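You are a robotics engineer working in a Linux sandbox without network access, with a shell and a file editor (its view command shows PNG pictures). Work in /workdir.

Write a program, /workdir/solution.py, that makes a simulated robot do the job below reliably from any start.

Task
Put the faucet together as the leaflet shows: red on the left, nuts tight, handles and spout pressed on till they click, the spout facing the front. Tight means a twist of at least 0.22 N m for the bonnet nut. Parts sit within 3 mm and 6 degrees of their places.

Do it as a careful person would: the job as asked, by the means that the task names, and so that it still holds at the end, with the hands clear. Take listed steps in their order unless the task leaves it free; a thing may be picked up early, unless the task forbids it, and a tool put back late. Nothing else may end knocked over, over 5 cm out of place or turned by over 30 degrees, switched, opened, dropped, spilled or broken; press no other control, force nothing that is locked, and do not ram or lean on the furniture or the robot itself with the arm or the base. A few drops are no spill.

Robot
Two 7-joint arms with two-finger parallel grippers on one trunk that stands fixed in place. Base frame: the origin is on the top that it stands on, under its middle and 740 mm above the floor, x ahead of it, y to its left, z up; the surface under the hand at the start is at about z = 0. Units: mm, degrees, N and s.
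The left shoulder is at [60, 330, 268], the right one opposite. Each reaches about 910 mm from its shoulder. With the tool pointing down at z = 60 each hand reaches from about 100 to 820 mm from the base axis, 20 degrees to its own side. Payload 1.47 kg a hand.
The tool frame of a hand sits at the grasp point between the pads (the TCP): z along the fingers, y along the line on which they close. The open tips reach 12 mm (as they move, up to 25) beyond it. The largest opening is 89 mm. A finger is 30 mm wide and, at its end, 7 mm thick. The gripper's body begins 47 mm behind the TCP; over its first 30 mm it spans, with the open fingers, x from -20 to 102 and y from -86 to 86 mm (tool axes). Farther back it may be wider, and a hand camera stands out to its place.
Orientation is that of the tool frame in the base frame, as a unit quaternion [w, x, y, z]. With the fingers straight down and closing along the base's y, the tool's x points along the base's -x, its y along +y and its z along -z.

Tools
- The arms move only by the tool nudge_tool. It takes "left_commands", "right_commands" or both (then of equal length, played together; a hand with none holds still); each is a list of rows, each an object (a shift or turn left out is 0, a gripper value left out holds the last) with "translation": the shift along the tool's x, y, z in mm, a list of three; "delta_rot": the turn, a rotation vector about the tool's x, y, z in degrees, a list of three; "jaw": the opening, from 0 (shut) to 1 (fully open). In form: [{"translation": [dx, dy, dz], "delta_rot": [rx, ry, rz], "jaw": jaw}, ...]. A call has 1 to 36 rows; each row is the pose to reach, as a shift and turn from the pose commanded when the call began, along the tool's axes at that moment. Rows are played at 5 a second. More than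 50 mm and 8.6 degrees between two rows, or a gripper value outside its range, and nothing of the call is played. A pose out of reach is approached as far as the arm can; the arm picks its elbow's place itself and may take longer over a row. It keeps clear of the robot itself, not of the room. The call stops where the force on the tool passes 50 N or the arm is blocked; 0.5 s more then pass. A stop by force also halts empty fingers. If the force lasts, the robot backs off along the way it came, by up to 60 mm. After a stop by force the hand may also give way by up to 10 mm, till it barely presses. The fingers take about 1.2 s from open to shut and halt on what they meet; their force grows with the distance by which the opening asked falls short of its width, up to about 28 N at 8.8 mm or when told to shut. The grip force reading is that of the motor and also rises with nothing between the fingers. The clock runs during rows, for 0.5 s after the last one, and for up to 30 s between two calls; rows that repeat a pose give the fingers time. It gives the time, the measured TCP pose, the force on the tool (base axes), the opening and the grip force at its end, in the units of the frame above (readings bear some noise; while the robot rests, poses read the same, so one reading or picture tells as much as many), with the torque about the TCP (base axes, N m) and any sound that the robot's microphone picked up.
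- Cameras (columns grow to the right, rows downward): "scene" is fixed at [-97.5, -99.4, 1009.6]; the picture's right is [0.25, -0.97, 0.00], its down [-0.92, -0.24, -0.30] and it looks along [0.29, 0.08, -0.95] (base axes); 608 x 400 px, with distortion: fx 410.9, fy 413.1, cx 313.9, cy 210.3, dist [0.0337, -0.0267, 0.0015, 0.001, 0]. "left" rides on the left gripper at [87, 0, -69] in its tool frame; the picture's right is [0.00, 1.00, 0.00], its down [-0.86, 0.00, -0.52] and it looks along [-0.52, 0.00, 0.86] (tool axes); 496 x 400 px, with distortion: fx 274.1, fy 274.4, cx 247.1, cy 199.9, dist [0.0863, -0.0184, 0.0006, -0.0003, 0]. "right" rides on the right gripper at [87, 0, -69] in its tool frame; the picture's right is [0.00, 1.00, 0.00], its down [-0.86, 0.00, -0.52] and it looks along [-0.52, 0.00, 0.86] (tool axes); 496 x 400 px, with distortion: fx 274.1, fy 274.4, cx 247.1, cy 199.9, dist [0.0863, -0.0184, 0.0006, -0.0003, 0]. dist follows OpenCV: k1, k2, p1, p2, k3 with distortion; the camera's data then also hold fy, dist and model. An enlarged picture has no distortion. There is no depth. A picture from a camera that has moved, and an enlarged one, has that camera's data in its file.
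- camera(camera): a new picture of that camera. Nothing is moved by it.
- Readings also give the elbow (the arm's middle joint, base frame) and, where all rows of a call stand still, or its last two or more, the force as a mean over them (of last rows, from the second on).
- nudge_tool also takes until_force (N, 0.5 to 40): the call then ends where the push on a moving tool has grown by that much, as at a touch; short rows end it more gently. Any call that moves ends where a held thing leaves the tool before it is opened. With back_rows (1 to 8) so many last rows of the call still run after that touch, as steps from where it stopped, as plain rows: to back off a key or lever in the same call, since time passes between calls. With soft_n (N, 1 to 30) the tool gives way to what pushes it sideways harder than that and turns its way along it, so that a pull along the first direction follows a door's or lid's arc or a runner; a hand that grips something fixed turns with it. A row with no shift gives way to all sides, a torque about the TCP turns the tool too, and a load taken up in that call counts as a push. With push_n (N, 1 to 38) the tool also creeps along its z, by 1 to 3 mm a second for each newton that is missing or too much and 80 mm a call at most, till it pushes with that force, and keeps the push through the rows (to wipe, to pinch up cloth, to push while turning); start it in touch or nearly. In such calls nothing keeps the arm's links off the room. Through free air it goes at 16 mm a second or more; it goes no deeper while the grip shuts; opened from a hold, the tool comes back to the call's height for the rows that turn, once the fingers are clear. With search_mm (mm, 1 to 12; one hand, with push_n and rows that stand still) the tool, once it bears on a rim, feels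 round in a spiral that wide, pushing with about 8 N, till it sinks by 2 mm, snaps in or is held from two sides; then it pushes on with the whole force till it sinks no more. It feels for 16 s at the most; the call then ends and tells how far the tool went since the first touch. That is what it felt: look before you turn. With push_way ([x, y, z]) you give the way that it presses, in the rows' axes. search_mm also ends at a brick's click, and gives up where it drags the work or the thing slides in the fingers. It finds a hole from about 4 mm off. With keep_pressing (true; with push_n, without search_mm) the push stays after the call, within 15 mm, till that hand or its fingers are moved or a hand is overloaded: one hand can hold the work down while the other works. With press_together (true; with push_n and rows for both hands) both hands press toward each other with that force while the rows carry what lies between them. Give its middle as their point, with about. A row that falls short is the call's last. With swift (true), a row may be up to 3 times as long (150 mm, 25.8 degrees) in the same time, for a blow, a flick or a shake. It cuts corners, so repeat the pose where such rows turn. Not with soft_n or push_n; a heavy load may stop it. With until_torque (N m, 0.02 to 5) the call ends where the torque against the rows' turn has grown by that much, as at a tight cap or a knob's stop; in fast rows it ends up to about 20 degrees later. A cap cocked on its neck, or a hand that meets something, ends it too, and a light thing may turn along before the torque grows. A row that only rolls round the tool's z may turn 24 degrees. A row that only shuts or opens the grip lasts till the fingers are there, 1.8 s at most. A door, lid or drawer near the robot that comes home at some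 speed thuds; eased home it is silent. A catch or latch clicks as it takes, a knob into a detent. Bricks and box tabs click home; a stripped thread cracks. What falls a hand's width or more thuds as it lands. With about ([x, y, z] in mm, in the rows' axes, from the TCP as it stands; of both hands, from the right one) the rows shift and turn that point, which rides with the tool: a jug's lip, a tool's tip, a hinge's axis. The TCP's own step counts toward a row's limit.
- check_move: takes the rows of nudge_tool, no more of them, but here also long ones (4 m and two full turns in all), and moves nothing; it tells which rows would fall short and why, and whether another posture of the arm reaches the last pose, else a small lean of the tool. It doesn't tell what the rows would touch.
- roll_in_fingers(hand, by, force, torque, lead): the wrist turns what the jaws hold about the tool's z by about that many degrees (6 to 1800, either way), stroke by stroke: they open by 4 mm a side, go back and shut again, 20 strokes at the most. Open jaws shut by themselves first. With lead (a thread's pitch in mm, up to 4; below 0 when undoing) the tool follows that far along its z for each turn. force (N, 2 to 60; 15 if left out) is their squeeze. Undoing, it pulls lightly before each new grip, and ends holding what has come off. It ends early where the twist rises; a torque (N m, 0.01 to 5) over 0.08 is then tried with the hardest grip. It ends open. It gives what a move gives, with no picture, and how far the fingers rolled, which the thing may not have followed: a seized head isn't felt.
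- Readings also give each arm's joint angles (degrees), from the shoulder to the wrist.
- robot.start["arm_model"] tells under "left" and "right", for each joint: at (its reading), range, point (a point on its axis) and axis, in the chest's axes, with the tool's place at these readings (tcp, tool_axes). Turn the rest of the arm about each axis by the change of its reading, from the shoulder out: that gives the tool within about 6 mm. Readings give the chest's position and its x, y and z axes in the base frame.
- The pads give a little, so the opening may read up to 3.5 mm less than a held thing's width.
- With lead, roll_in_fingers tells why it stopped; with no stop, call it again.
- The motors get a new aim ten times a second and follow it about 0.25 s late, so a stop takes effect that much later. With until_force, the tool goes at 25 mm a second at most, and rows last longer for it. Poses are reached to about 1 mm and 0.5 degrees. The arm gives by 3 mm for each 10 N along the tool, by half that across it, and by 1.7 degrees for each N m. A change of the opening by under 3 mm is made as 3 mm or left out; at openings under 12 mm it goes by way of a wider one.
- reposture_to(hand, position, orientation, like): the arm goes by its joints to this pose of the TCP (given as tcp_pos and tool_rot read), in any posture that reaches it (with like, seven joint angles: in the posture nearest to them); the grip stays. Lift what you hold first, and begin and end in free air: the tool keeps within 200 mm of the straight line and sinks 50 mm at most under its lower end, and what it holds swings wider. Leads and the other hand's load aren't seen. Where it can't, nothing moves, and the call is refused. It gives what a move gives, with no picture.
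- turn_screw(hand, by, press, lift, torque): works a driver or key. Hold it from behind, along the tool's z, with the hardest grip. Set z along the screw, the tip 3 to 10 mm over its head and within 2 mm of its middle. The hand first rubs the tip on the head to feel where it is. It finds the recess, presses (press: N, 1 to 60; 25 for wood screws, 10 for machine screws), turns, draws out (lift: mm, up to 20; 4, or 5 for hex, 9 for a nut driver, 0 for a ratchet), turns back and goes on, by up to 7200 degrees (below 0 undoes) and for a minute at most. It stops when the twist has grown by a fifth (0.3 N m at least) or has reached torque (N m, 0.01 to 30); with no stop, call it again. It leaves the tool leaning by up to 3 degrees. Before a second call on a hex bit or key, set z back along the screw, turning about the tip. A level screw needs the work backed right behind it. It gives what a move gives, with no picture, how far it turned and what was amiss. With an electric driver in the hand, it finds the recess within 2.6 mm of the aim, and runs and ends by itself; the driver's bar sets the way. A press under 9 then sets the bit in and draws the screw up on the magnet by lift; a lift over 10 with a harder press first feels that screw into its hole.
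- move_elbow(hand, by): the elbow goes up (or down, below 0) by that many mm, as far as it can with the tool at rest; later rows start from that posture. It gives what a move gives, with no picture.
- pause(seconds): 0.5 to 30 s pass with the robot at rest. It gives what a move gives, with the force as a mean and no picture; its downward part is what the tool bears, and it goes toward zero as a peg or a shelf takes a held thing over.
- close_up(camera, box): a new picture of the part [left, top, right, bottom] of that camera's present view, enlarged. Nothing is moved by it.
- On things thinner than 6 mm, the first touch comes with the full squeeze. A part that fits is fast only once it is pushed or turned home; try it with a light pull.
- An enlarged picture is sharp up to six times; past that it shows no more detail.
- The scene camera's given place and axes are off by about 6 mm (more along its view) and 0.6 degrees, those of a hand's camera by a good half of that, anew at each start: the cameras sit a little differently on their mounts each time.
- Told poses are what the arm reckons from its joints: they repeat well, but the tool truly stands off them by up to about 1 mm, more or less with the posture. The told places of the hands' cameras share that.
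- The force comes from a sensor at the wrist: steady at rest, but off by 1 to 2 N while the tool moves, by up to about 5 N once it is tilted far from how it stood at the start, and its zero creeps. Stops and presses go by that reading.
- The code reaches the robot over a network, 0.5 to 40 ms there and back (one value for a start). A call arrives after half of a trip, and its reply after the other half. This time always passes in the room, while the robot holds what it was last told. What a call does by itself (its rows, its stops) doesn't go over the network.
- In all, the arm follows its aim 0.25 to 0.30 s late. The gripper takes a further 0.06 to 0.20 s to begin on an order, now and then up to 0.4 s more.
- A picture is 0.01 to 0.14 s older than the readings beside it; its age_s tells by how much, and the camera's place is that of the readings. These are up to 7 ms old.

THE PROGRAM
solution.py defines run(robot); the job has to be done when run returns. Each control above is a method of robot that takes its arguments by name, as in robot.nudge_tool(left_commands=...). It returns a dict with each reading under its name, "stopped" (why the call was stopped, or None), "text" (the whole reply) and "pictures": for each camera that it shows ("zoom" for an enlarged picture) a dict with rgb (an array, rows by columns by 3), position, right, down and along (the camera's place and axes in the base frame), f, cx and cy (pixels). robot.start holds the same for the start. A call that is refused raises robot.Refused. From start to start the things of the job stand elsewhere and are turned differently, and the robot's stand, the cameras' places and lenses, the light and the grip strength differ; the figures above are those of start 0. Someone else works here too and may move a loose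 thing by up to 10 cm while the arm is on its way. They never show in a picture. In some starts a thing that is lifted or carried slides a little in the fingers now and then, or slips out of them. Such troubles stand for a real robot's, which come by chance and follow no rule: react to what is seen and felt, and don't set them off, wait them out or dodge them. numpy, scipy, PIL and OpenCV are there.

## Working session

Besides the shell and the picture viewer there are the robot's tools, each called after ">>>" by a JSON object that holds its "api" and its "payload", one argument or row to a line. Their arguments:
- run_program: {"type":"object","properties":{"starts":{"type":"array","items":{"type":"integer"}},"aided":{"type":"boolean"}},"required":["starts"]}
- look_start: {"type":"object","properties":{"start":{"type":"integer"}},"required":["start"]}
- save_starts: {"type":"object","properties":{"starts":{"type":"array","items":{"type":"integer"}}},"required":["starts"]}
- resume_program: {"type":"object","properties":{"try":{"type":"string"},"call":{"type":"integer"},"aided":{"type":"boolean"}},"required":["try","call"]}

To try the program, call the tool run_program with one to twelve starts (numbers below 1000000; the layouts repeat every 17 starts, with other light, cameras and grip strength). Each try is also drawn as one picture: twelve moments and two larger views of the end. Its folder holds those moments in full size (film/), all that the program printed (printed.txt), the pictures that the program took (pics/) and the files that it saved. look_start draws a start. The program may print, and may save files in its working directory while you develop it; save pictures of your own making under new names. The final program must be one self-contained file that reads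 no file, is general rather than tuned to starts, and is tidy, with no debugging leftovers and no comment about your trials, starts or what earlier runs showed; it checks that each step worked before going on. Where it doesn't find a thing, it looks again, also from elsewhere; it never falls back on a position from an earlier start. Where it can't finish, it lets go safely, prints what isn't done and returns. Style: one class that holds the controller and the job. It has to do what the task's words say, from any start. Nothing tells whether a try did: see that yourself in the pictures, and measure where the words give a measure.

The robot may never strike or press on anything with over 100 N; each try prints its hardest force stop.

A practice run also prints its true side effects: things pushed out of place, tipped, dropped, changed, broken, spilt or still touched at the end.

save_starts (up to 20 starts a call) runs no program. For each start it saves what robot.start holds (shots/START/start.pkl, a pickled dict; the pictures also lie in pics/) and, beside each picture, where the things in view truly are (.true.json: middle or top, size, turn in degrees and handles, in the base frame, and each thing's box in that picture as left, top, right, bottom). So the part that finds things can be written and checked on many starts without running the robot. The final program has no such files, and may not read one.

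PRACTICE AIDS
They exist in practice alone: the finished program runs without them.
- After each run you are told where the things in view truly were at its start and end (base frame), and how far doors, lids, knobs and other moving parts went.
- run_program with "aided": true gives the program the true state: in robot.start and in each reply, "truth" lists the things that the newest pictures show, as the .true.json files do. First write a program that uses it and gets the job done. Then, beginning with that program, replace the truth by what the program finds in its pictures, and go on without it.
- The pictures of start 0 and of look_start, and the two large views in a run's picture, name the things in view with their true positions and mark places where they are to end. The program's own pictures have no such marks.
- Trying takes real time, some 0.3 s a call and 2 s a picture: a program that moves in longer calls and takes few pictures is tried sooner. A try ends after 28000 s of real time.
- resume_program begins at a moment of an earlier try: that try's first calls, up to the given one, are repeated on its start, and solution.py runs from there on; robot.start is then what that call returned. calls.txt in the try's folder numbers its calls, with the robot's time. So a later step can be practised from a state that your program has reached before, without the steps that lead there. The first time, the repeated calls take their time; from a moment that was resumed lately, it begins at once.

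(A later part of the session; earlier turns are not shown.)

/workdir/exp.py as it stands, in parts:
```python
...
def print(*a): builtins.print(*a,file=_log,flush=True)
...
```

>>> {"api": "run_program", "payload": {
  "starts": [136,137,138,140,141,143,144,145,147,149,150,152]
}}

```text
start 136: the program ran to its end; ended at 1226 s after 744 calls; force stops 0; side effects: none; picture: runs/042_start136/film.png
truly, at the start (base frame, mm): hot cartridge middle [284.0, -5.0, 28.0], turned 160.0 degrees; trim bell middle [217.0, 51.0, 18.0], turned -128.0 degrees; cold cartridge middle [161.0, 274.0, 28.0], turned 174.0 degrees; trim bell middle [240.0, -87.0, 18.0], turned -48.0 degrees; spout collar middle [430.0, -221.0, 12.0], turned -44.0 degrees; lift rod middle [327.0, 302.0, 66.0], turned -72.0 degrees; bonnet nut middle [257.0, -159.0, 7.0], turned -119.0 degrees; hot handle middle [369.0, -370.0, 16.0], turned -88.0 degrees; bonnet nut middle [137.0, -233.0, 7.0], turned -98.0 degrees; cold handle middle [344.0, -281.0, 16.0], turned -123.0 degrees; faucet spout middle [382.0, 207.0, 84.0], turned -72.0 degrees; drilled block middle [375.0, 246.0, 14.0], turned -72.0 degrees; leaflet middle [602.0, -75.0, 133.0], turned -87.0 degrees
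truly, at the end (base frame, mm): trim bell middle [370.0, -101.0, 62.0], turned -128.0 degrees; trim bell middle [370.0, 1.0, 62.0], turned -48.0 degrees; spout collar middle [363.0, -50.0, 56.0], turned 16.0 degrees; lift rod middle [393.0, -50.0, 104.0], turned -71.0 degrees; hot handle middle [370.0, 1.0, 101.0], turned 0.0 degrees; cold handle middle [370.0, -101.0, 101.0], turned -90.0 degrees; faucet spout middle [324.0, -49.0, 125.0], turned -91.0 degrees
The faucet is put together.

start 137: the program ran to its end; ended at 1848 s after 1206 calls; force stops 0; side effects: none; picture: runs/042_start137/film.png
truly, at the start (base frame, mm): hot cartridge middle [161.0, 191.0, 28.0], turned -126.0 degrees; trim bell middle [508.0, -142.0, 18.0], turned 11.0 degrees; cold cartridge middle [278.0, 162.0, 28.0], turned -174.0 degrees; trim bell middle [238.0, -99.0, 18.0], turned -57.0 degrees; spout collar middle [391.0, -484.0, 12.0], turned -23.0 degrees; lift rod middle [398.0, 244.0, 66.0], turned -79.0 degrees; bonnet nut middle [223.0, -342.0, 7.0], turned -115.0 degrees; hot handle middle [362.0, -407.0, 16.0], turned -89.0 degrees; bonnet nut middle [220.0, -435.0, 7.0], turned 49.0 degrees; cold handle middle [508.0, -365.0, 16.0], turned -85.0 degrees; faucet spout middle [440.0, 142.0, 84.0], turned -79.0 degrees; leaflet middle [671.0, -138.0, 133.0], turned -90.0 degrees; drilled block middle [438.0, 182.0, 14.0], turned -79.0 degrees
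truly, at the end (base frame, mm): trim bell middle [371.0, -201.0, 62.0], turned 41.0 degrees; trim bell middle [371.0, -99.0, 62.0], turned -43.0 degrees; spout collar middle [364.0, -151.0, 56.0], turned 31.0 degrees; lift rod middle [393.0, -150.0, 104.0], turned -76.0 degrees; hot handle middle [370.0, -99.0, 101.0], turned 0.0 degrees; cold handle middle [370.0, -201.0, 101.0], turned -90.0 degrees; faucet spout middle [324.0, -149.0, 125.0], turned -91.0 degrees
hot cartridge: a move ended early: stopped in row 8 (right hand): the held thing left the tool; the commanded pose is now the measured one
hot trim bell: it is no longer where it was
spout collar: a move ended early: stopped in row 14 (right hand): the held thing left the tool; the commanded pose is now the measured one
spout collar: a move ended early: stopped in row 11 (right hand): the held thing left the tool; the commanded pose is now the measured one
spout collar: a move ended early: stopped in row 4 (right hand): the held thing left the tool; the commanded pose is now the measured one
hot handle: a move ended early: stopped in row 5 (right hand): the held thing left the tool; the commanded pose is now the measured one
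The faucet is put together.

start 138: the program ran to its end; ended at 1245 s after 732 calls; force stops 0; side effects: none; picture: runs/042_start138/film.png
truly, at the start (base frame, mm): trim bell middle [295.0, -607.0, 18.0], turned 12.0 degrees; cold cartridge middle [289.0, -29.0, 28.0], turned -43.0 degrees; trim bell middle [280.0, -178.0, 18.0], turned 10.0 degrees; lift rod middle [373.0, 189.0, 66.0], turned -86.0 degrees; bonnet nut middle [199.0, -388.0, 7.0], turned 56.0 degrees; hot handle middle [404.0, -534.0, 16.0], turned -63.0 degrees; bonnet nut middle [264.0, -453.0, 7.0], turned -106.0 degrees; cold handle middle [498.0, -336.0, 16.0], turned -58.0 degrees; faucet spout middle [403.0, 83.0, 84.0], turned -86.0 degrees; drilled block middle [406.0, 123.0, 14.0], turned -86.0 degrees; leaflet middle [660.0, -306.0, 133.0], turned -92.0 degrees
truly, at the end (base frame, mm): trim bell middle [369.0, -251.0, 62.0], turned 105.0 degrees; cold cartridge middle [370.0, -251.0, 73.0], turned -104.0 degrees; trim bell middle [370.0, -149.0, 62.0], turned 19.0 degrees; spout collar middle [363.0, -200.0, 56.0], turned -44.0 degrees; lift rod middle [391.0, -202.0, 104.0], turned -134.0 degrees; hot handle middle [370.0, -149.0, 101.0], turned 1.0 degrees; cold handle middle [370.0, -251.0, 101.0], turned -90.0 degrees; faucet spout middle [324.0, -200.0, 125.0], turned -90.0 degrees; head cover middle [405.0, 852.0, 50.0], turned -90.0 degrees
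hot trim bell: a move ended early: stopped in row 7 (left hand): the held thing left the tool; the commanded pose is now the measured one
cold trim bell: it is no longer where it was
The faucet is put together.

start 140: the program ran to its end; ended at 1129 s after 639 calls; force stops 0; side effects: none; picture: runs/042_start140/film.png
truly, at the start (base frame, mm): hot cartridge middle [417.0, 52.0, 28.0], turned -73.0 degrees; trim bell middle [180.0, 9.0, 18.0], turned -58.0 degrees; cold cartridge middle [256.0, -39.0, 28.0], turned 172.0 degrees; trim bell middle [448.0, -14.0, 18.0], turned 110.0 degrees; spout collar middle [118.0, -133.0, 12.0], turned 102.0 degrees; lift rod middle [380.0, 382.0, 66.0], turned -122.0 degrees; bonnet nut middle [265.0, -195.0, 7.0], turned -68.0 degrees; hot handle middle [435.0, -302.0, 16.0], turned 90.0 degrees; bonnet nut middle [317.0, -275.0, 7.0], turned -77.0 degrees; cold handle middle [343.0, -199.0, 16.0], turned -59.0 degrees; faucet spout middle [342.0, 279.0, 84.0], turned -122.0 degrees; leaflet middle [611.0, 75.0, 133.0], turned -87.0 degrees; drilled block middle [368.0, 310.0, 14.0], turned -122.0 degrees
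truly, at the end (base frame, mm): hot cartridge middle [320.0, 51.0, 73.0], turned -58.0 degrees; trim bell middle [320.0, -52.0, 62.0], turned -43.0 degrees; trim bell middle [320.0, 51.0, 62.0], turned 96.0 degrees; spout collar middle [314.0, 0.0, 56.0], turned 102.0 degrees; lift rod middle [340.0, 0.0, 104.0], turned -141.0 degrees; hot handle middle [320.0, 51.0, 101.0], turned -180.0 degrees; cold handle middle [320.0, -51.0, 101.0], turned 0.0 degrees; faucet spout middle [274.0, -1.0, 125.0], turned -88.0 degrees
The faucet is put together.

start 141: the program ran to its end; ended at 1212 s after 659 calls; force stops 0; side effects: none; picture: runs/042_start141/film.png
truly, at the start (base frame, mm): hot cartridge middle [224.0, 58.0, 28.0], turned 104.0 degrees; trim bell middle [425.0, -8.0, 18.0], turned -170.0 degrees; cold cartridge middle [419.0, 278.0, 28.0], turned 7.0 degrees; trim bell middle [26.0, -190.0, 18.0], turned 107.0 degrees; spout collar middle [509.0, -361.0, 12.0], turned -164.0 degrees; lift rod middle [194.0, 376.0, 66.0], turned -66.0 degrees; bonnet nut middle [342.0, -234.0, 7.0], turned -89.0 degrees; hot handle middle [384.0, -332.0, 16.0], turned -150.0 degrees; bonnet nut middle [122.0, -188.0, 7.0], turned 133.0 degrees; cold handle middle [478.0, -203.0, 16.0], turned -90.0 degrees; faucet spout middle [258.0, 287.0, 84.0], turned -66.0 degrees; leaflet middle [592.0, 89.0, 133.0], turned -86.0 degrees; drilled block middle [247.0, 326.0, 14.0], turned -66.0 degrees
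truly, at the end (base frame, mm): trim bell middle [320.0, 51.0, 62.0], turned 175.0 degrees; cold cartridge middle [320.0, -51.0, 73.0], turned -38.0 degrees; trim bell middle [319.0, -51.0, 62.0], turned -74.0 degrees; spout collar middle [313.0, 0.0, 56.0], turned -90.0 degrees; lift rod middle [343.0, 0.0, 104.0], turned -90.0 degrees; hot handle middle [320.0, 51.0, 101.0], turned -90.0 degrees; cold handle middle [320.0, -51.0, 101.0], turned 0.0 degrees; faucet spout middle [274.0, 0.0, 125.0], turned -89.0 degrees
The faucet is put together.

start 143: the program ran to its end; ended at 1385 s after 800 calls; force stops 0; side effects: none; picture: runs/042_start143/film.png
truly, at the start (base frame, mm): hot cartridge middle [465.0, -241.0, 28.0], turned -5.0 degrees; trim bell middle [361.0, -614.0, 18.0], turned 125.0 degrees; cold cartridge middle [209.0, -79.0, 28.0], turned -103.0 degrees; trim bell middle [286.0, -708.0, 18.0], turned -22.0 degrees; spout collar middle [230.0, -305.0, 12.0], turned 83.0 degrees; lift rod middle [358.0, 137.0, 66.0], turned -105.0 degrees; bonnet nut middle [191.0, -405.0, 7.0], turned -78.0 degrees; hot handle middle [490.0, -541.0, 16.0], turned 14.0 degrees; bonnet nut middle [251.0, -460.0, 7.0], turned -103.0 degrees; cold handle middle [478.0, -352.0, 16.0], turned -80.0 degrees; faucet spout middle [396.0, -120.0, 13.0], turned -175.0 degrees; drilled block middle [367.0, 64.0, 14.0], turned -105.0 degrees
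truly, at the end (base frame, mm): hot cartridge middle [370.0, -199.0, 73.0], turned 10.0 degrees; trim bell middle [371.0, -199.0, 62.0], turned -131.0 degrees; trim bell middle [371.0, -301.0, 62.0], turned 98.0 degrees; spout collar middle [362.0, -250.0, 56.0], turned 146.0 degrees; lift rod middle [390.0, -250.0, 104.0], turned -142.0 degrees; hot handle middle [370.0, -199.0, 101.0], turned 0.0 degrees; cold handle middle [370.0, -301.0, 101.0], turned -90.0 degrees; faucet spout middle [324.0, -250.0, 125.0], turned -90.0 degrees
The faucet is put together.

start 144: the program ran to its end; ended at 1434 s after 1034 calls; force stops 0; side effects: none; picture: runs/042_start144/film.png
truly, at the start (base frame, mm): hot cartridge middle [366.0, 144.0, 28.0], turned 145.0 degrees; trim bell middle [295.0, 14.0, 18.0], turned 59.0 degrees; cold cartridge middle [196.0, -19.0, 28.0], turned -109.0 degrees; trim bell middle [445.0, -487.0, 18.0], turned 32.0 degrees; spout collar middle [273.0, -94.0, 12.0], turned -175.0 degrees; lift rod middle [205.0, 239.0, 66.0], turned -86.0 degrees; bonnet nut middle [195.0, -112.0, 7.0], turned -97.0 degrees; hot handle middle [399.0, -392.0, 16.0], turned -70.0 degrees; bonnet nut middle [374.0, -234.0, 7.0], turned -80.0 degrees; cold handle middle [539.0, -252.0, 16.0], turned -98.0 degrees; faucet spout middle [235.0, 133.0, 84.0], turned -86.0 degrees; leaflet middle [568.0, 58.0, 133.0], turned -88.0 degrees; drilled block middle [237.0, 173.0, 14.0], turned -86.0 degrees
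truly, at the end (base frame, mm): hot cartridge middle [370.0, 1.0, 73.0], turned -109.0 degrees; trim bell middle [370.0, 1.0, 62.0], turned 179.0 degrees; trim bell middle [370.0, -101.0, 62.0], turned 106.0 degrees; spout collar middle [363.0, -51.0, 56.0], turned -148.0 degrees; lift rod middle [393.0, -50.0, 104.0], turned -56.0 degrees; hot handle middle [370.0, 1.0, 101.0], turned 0.0 degrees; bonnet nut middle [370.0, 1.0, 68.0], turned -80.0 degrees; cold handle middle [370.0, -101.0, 101.0], turned -90.0 degrees; faucet spout middle [324.0, -50.0, 125.0], turned -90.0 degrees
hot cartridge: a move ended early: stopped in row 4 (right hand): the held thing left the tool; the commanded pose is now the measured one
The faucet is put together.

start 145: the program ran to its end; ended at 1585 s after 970 calls; force stops 0; side effects: none; picture: runs/042_start145/film.png
truly, at the start (base frame, mm): hot cartridge middle [442.0, -30.0, 12.0], turned -36.0 degrees; trim bell middle [260.0, -515.0, 18.0], turned -112.0 degrees; cold cartridge middle [286.0, -157.0, 28.0], turned -171.0 degrees; spout collar middle [557.0, -331.0, 12.0], turned 22.0 degrees; lift rod middle [335.0, 228.0, 66.0], turned -62.0 degrees; bonnet nut middle [222.0, -317.0, 7.0], turned -48.0 degrees; hot handle middle [436.0, -501.0, 16.0], turned -157.0 degrees; bonnet nut middle [295.0, -382.0, 7.0], turned -17.0 degrees; cold handle middle [405.0, -348.0, 16.0], turned -81.0 degrees; faucet spout middle [415.0, -29.0, 20.0], turned 47.0 degrees; leaflet middle [633.0, -46.0, 133.0], turned -90.0 degrees; drilled block middle [391.0, 182.0, 14.0], turned -62.0 degrees
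truly, at the end (base frame, mm): hot cartridge middle [370.0, -99.0, 73.0], turned -12.0 degrees; trim bell middle [370.0, -201.0, 62.0], turned -8.0 degrees; cold cartridge middle [370.0, -201.0, 73.0], turned 158.0 degrees; trim bell middle [370.0, -100.0, 62.0], turned 77.0 degrees; spout collar middle [363.0, -150.0, 56.0], turned 102.0 degrees; lift rod middle [395.0, -148.0, 104.0], turned -60.0 degrees; bonnet nut middle [370.0, -99.0, 68.0], turned 1.0 degrees; hot handle middle [370.0, -99.0, 101.0], turned -89.0 degrees; bonnet nut middle [370.0, -201.0, 68.0], turned 62.0 degrees; cold handle middle [370.0, -201.0, 101.0], turned -90.0 degrees; faucet spout middle [324.0, -151.0, 125.0], turned -88.0 degrees; peg board middle [350.0, 985.0, 10.0], turned -90.0 degrees
spout collar: it is no longer where it was
The faucet is put together.

start 147: the program ran to its end; ended at 1765 s after 1005 calls; force stops 0; side effects: none; picture: runs/042_start147/film.png
truly, at the start (base frame, mm): hot cartridge middle [473.0, 349.0, 28.0], turned -152.0 degrees; trim bell middle [581.0, -219.0, 18.0], turned -176.0 degrees; cold cartridge middle [274.0, 97.0, 28.0], turned 44.0 degrees; trim bell middle [347.0, -323.0, 18.0], turned -4.0 degrees; spout collar middle [181.0, -304.0, 12.0], turned 5.0 degrees; lift rod middle [323.0, 413.0, 66.0], turned -90.0 degrees; bonnet nut middle [259.0, -120.0, 7.0], turned -92.0 degrees; hot handle middle [448.0, -251.0, 16.0], turned -93.0 degrees; bonnet nut middle [235.0, -226.0, 7.0], turned -128.0 degrees; cold handle middle [396.0, -147.0, 16.0], turned -81.0 degrees; faucet spout middle [407.0, 148.0, 41.0], turned -163.0 degrees; drilled block middle [355.0, 341.0, 14.0], turned -90.0 degrees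; leaflet middle [614.0, 62.0, 133.0], turned -83.0 degrees
truly, at the end (base frame, mm): hot cartridge middle [370.0, 101.0, 73.0], turned 47.0 degrees; trim bell middle [370.0, 0.0, 62.0], turned -53.0 degrees; cold cartridge middle [370.0, -1.0, 73.0], turned 44.0 degrees; trim bell middle [370.0, 101.0, 62.0], turned 55.0 degrees; spout collar middle [363.0, 50.0, 56.0], turned 83.0 degrees; lift rod middle [391.0, 49.0, 104.0], turned -120.0 degrees; bonnet nut middle [370.0, -1.0, 68.0], turned -79.0 degrees; hot handle middle [370.0, 101.0, 101.0], turned -90.0 degrees; cold handle middle [370.0, -1.0, 101.0], turned 0.0 degrees; faucet spout middle [324.0, 49.0, 125.0], turned -89.0 degrees
hot cartridge: it stood where neither hand could take it
hot handle: a move ended early: stopped in row 5 (right hand): the held thing left the tool; the commanded pose is now the measured one
The faucet is put together.

start 149: the program ran to its end; ended at 1662 s after 1013 calls; force stops 0; side effects: none; picture: runs/042_start149/film.png
truly, at the start (base frame, mm): hot cartridge middle [184.0, 246.0, 28.0], turned 72.0 degrees; trim bell middle [86.0, -198.0, 18.0], turned -160.0 degrees; cold cartridge middle [69.0, 218.0, 28.0], turned -155.0 degrees; trim bell middle [141.0, 49.0, 18.0], turned -43.0 degrees; spout collar middle [180.0, 151.0, 12.0], turned 137.0 degrees; lift rod middle [260.0, 482.0, 66.0], turned -74.0 degrees; bonnet nut middle [292.0, -67.0, 7.0], turned -94.0 degrees; hot handle middle [383.0, -236.0, 16.0], turned -74.0 degrees; bonnet nut middle [272.0, -137.0, 7.0], turned -150.0 degrees; cold handle middle [363.0, -145.0, 16.0], turned -47.0 degrees; faucet spout middle [373.0, 373.0, 28.0], turned -13.0 degrees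; leaflet middle [595.0, 170.0, 133.0], turned -93.0 degrees; drilled block middle [305.0, 424.0, 14.0], turned -74.0 degrees
truly, at the end (base frame, mm): trim bell middle [321.0, 48.0, 62.0], turned 125.0 degrees; trim bell middle [320.0, 152.0, 62.0], turned -133.0 degrees; spout collar middle [313.0, 101.0, 56.0], turned 137.0 degrees; lift rod middle [345.0, 100.0, 104.0], turned -118.0 degrees; hot handle middle [320.0, 151.0, 101.0], turned 0.0 degrees; cold handle middle [320.0, 49.0, 101.0], turned 0.0 degrees; faucet spout middle [274.0, 100.0, 125.0], turned -91.0 degrees
spout: it is no longer where it was
hot bonnet nut: it is no longer where it was
The faucet is put together.

start 150: the program ran to its end; ended at 1194 s after 683 calls; force stops 0; side effects: none; picture: runs/042_start150/film.png
truly, at the start (base frame, mm): hot cartridge middle [220.0, 38.0, 28.0], turned -2.0 degrees; trim bell middle [395.0, -123.0, 18.0], turned 59.0 degrees; cold cartridge middle [111.0, 32.0, 28.0], turned -29.0 degrees; trim bell middle [446.0, -400.0, 18.0], turned 164.0 degrees; spout collar middle [484.0, -187.0, 12.0], turned 7.0 degrees; lift rod middle [264.0, 364.0, 66.0], turned -76.0 degrees; bonnet nut middle [247.0, -178.0, 7.0], turned -99.0 degrees; hot handle middle [320.0, -325.0, 16.0], turned -98.0 degrees; bonnet nut middle [163.0, -228.0, 7.0], turned -106.0 degrees; cold handle middle [394.0, -216.0, 16.0], turned -4.0 degrees; faucet spout middle [312.0, 265.0, 84.0], turned -76.0 degrees; leaflet middle [605.0, 105.0, 133.0], turned -85.0 degrees; drilled block middle [307.0, 305.0, 14.0], turned -76.0 degrees
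truly, at the end (base frame, mm): trim bell middle [320.0, 50.0, 62.0], turned 59.0 degrees; trim bell middle [319.0, -52.0, 62.0], turned -121.0 degrees; spout collar middle [314.0, 1.0, 56.0], turned 64.0 degrees; lift rod middle [343.0, 0.0, 104.0], turned -106.0 degrees; hot handle middle [320.0, 51.0, 101.0], turned 0.0 degrees; cold handle middle [320.0, -51.0, 101.0], turned 90.0 degrees; faucet spout middle [274.0, -1.0, 125.0], turned -89.0 degrees
The faucet is put together.

start 152: the program ran to its end; ended at 1249 s after 739 calls; force stops 0; side effects: none; picture: runs/042_start152/film.png
truly, at the start (base frame, mm): hot cartridge middle [269.0, -43.0, 28.0], turned 26.0 degrees; trim bell middle [124.0, -129.0, 18.0], turned -56.0 degrees; cold cartridge middle [181.0, 193.0, 28.0], turned 115.0 degrees; trim bell middle [185.0, -32.0, 18.0], turned -50.0 degrees; spout collar middle [400.0, -353.0, 12.0], turned -146.0 degrees; lift rod middle [333.0, 404.0, 66.0], turned -78.0 degrees; bonnet nut middle [398.0, -117.0, 7.0], turned -59.0 degrees; hot handle middle [436.0, -241.0, 16.0], turned 167.0 degrees; bonnet nut middle [278.0, -183.0, 7.0], turned -122.0 degrees; cold handle middle [484.0, -41.0, 16.0], turned -50.0 degrees; faucet spout middle [377.0, 304.0, 84.0], turned -78.0 degrees; leaflet middle [659.0, -26.0, 133.0], turned -90.0 degrees; drilled block middle [374.0, 344.0, 14.0], turned -78.0 degrees
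truly, at the end (base frame, mm): trim bell middle [369.0, 100.0, 62.0], turned -36.0 degrees; spout collar middle [363.0, 49.0, 56.0], turned -73.0 degrees; lift rod middle [393.0, 50.0, 104.0], turned 177.0 degrees; bonnet nut middle [370.0, 101.0, 68.0], turned -73.0 degrees; hot handle middle [370.0, 101.0, 101.0], turned -90.0 degrees; cold handle middle [370.0, -1.0, 101.0], turned 0.0 degrees; faucet spout middle [324.0, 50.0, 125.0], turned -90.0 degrees
lift rod: a move ended early: stopped in row 11 (left hand): the held thing left the tool; the commanded pose is now the measured one
The faucet is put together.
```

```bash
cd /workdir; md5sum solution.py final_042.py; grep -ohE "heard:.{0,14}" runs/04[01]_*/log.txt runs/03[04]_*/log.txt | grep -oE "snap|thud|crack|click" | sort | uniq -c; grep -l crack runs/04[01]_*/log.txt runs/03[04]_*/log.txt | wc -l; grep -c "left the tool" runs/042_*/printed.txt | tr '\n' ' '; echo; cat runs/042_*/printed.txt | grep -c "no longer"; python3 - <<'E'
import glob,os
from PIL import Image
print(sorted(os.listdir('runs/042_start136/film')), Image.open('runs/042_start136/film.png').size)
E
```

```text
9a68a09f965a6e365ea4b05e9847437a  solution.py
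9a68a09f965a6e365ea4b05e9847437a  final_042.py
    105 snap
      5 thud
0
runs/042_start136/printed.txt:0 runs/042_start137/printed.txt:5 runs/042_start138/printed.txt:1 runs/042_start140/printed.txt:0 runs/042_start141/printed.txt:0 runs/042_start143/printed.txt:0 runs/042_start144/printed.txt:1 runs/042_start145/printed.txt:0 runs/042_start147/printed.txt:1 runs/042_start149/printed.txt:0 runs/042_start150/printed.txt:0 runs/042_start152/printed.txt:1 
5
['00_0s.png', '01_43s.png', '02_77s.png', '03_121s.png', '04_169s.png', '05_266s.png', '06_415s.png', '07_589s.png', '08_778s.png', '09_912s.png', '10_1069s.png', '11_1226s.png'] (1280, 1000)
```

View /workdir/runs/042_start137/film.png

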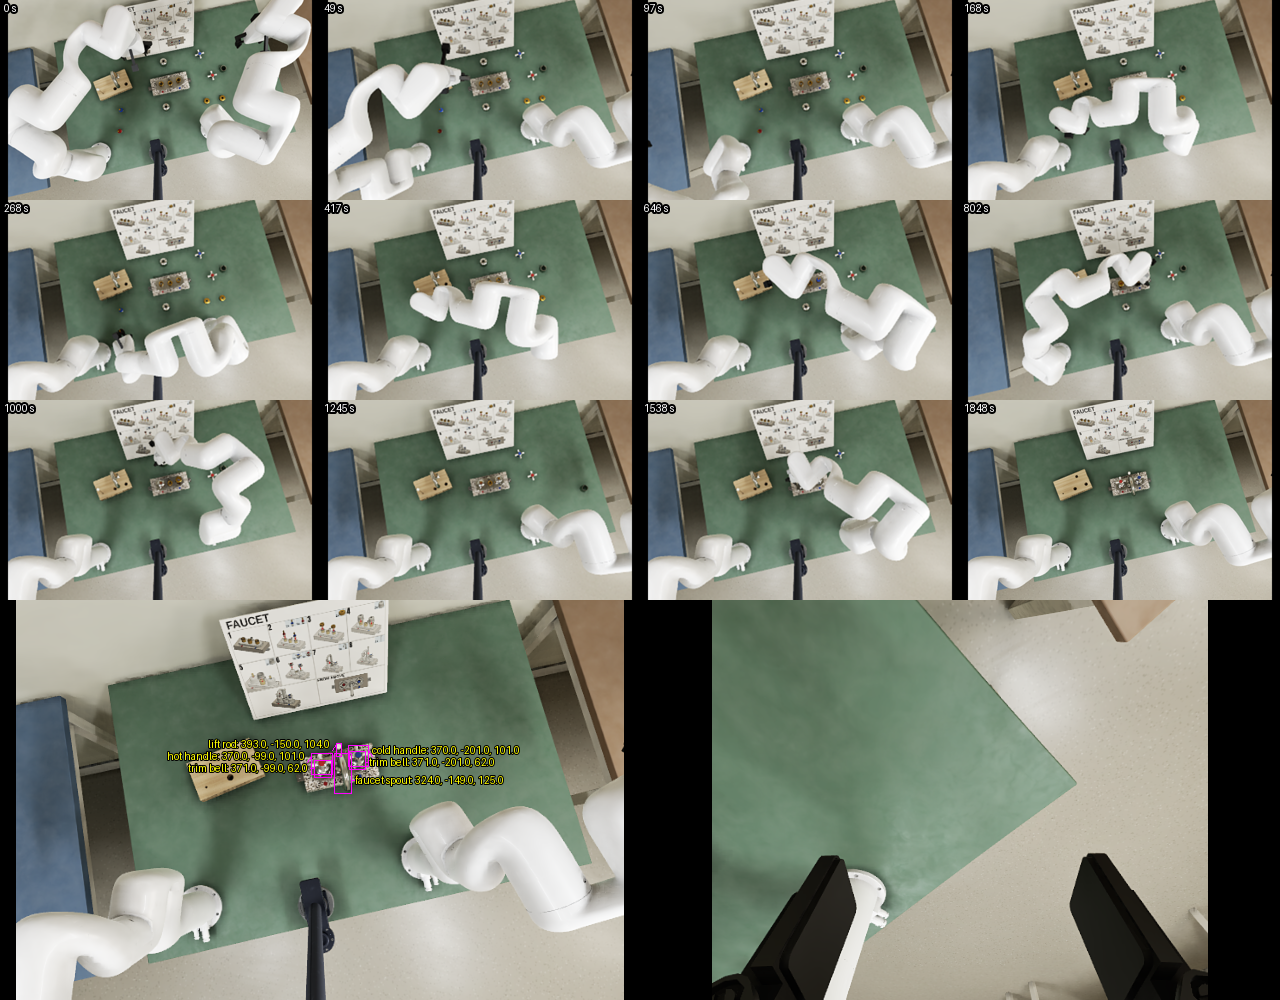

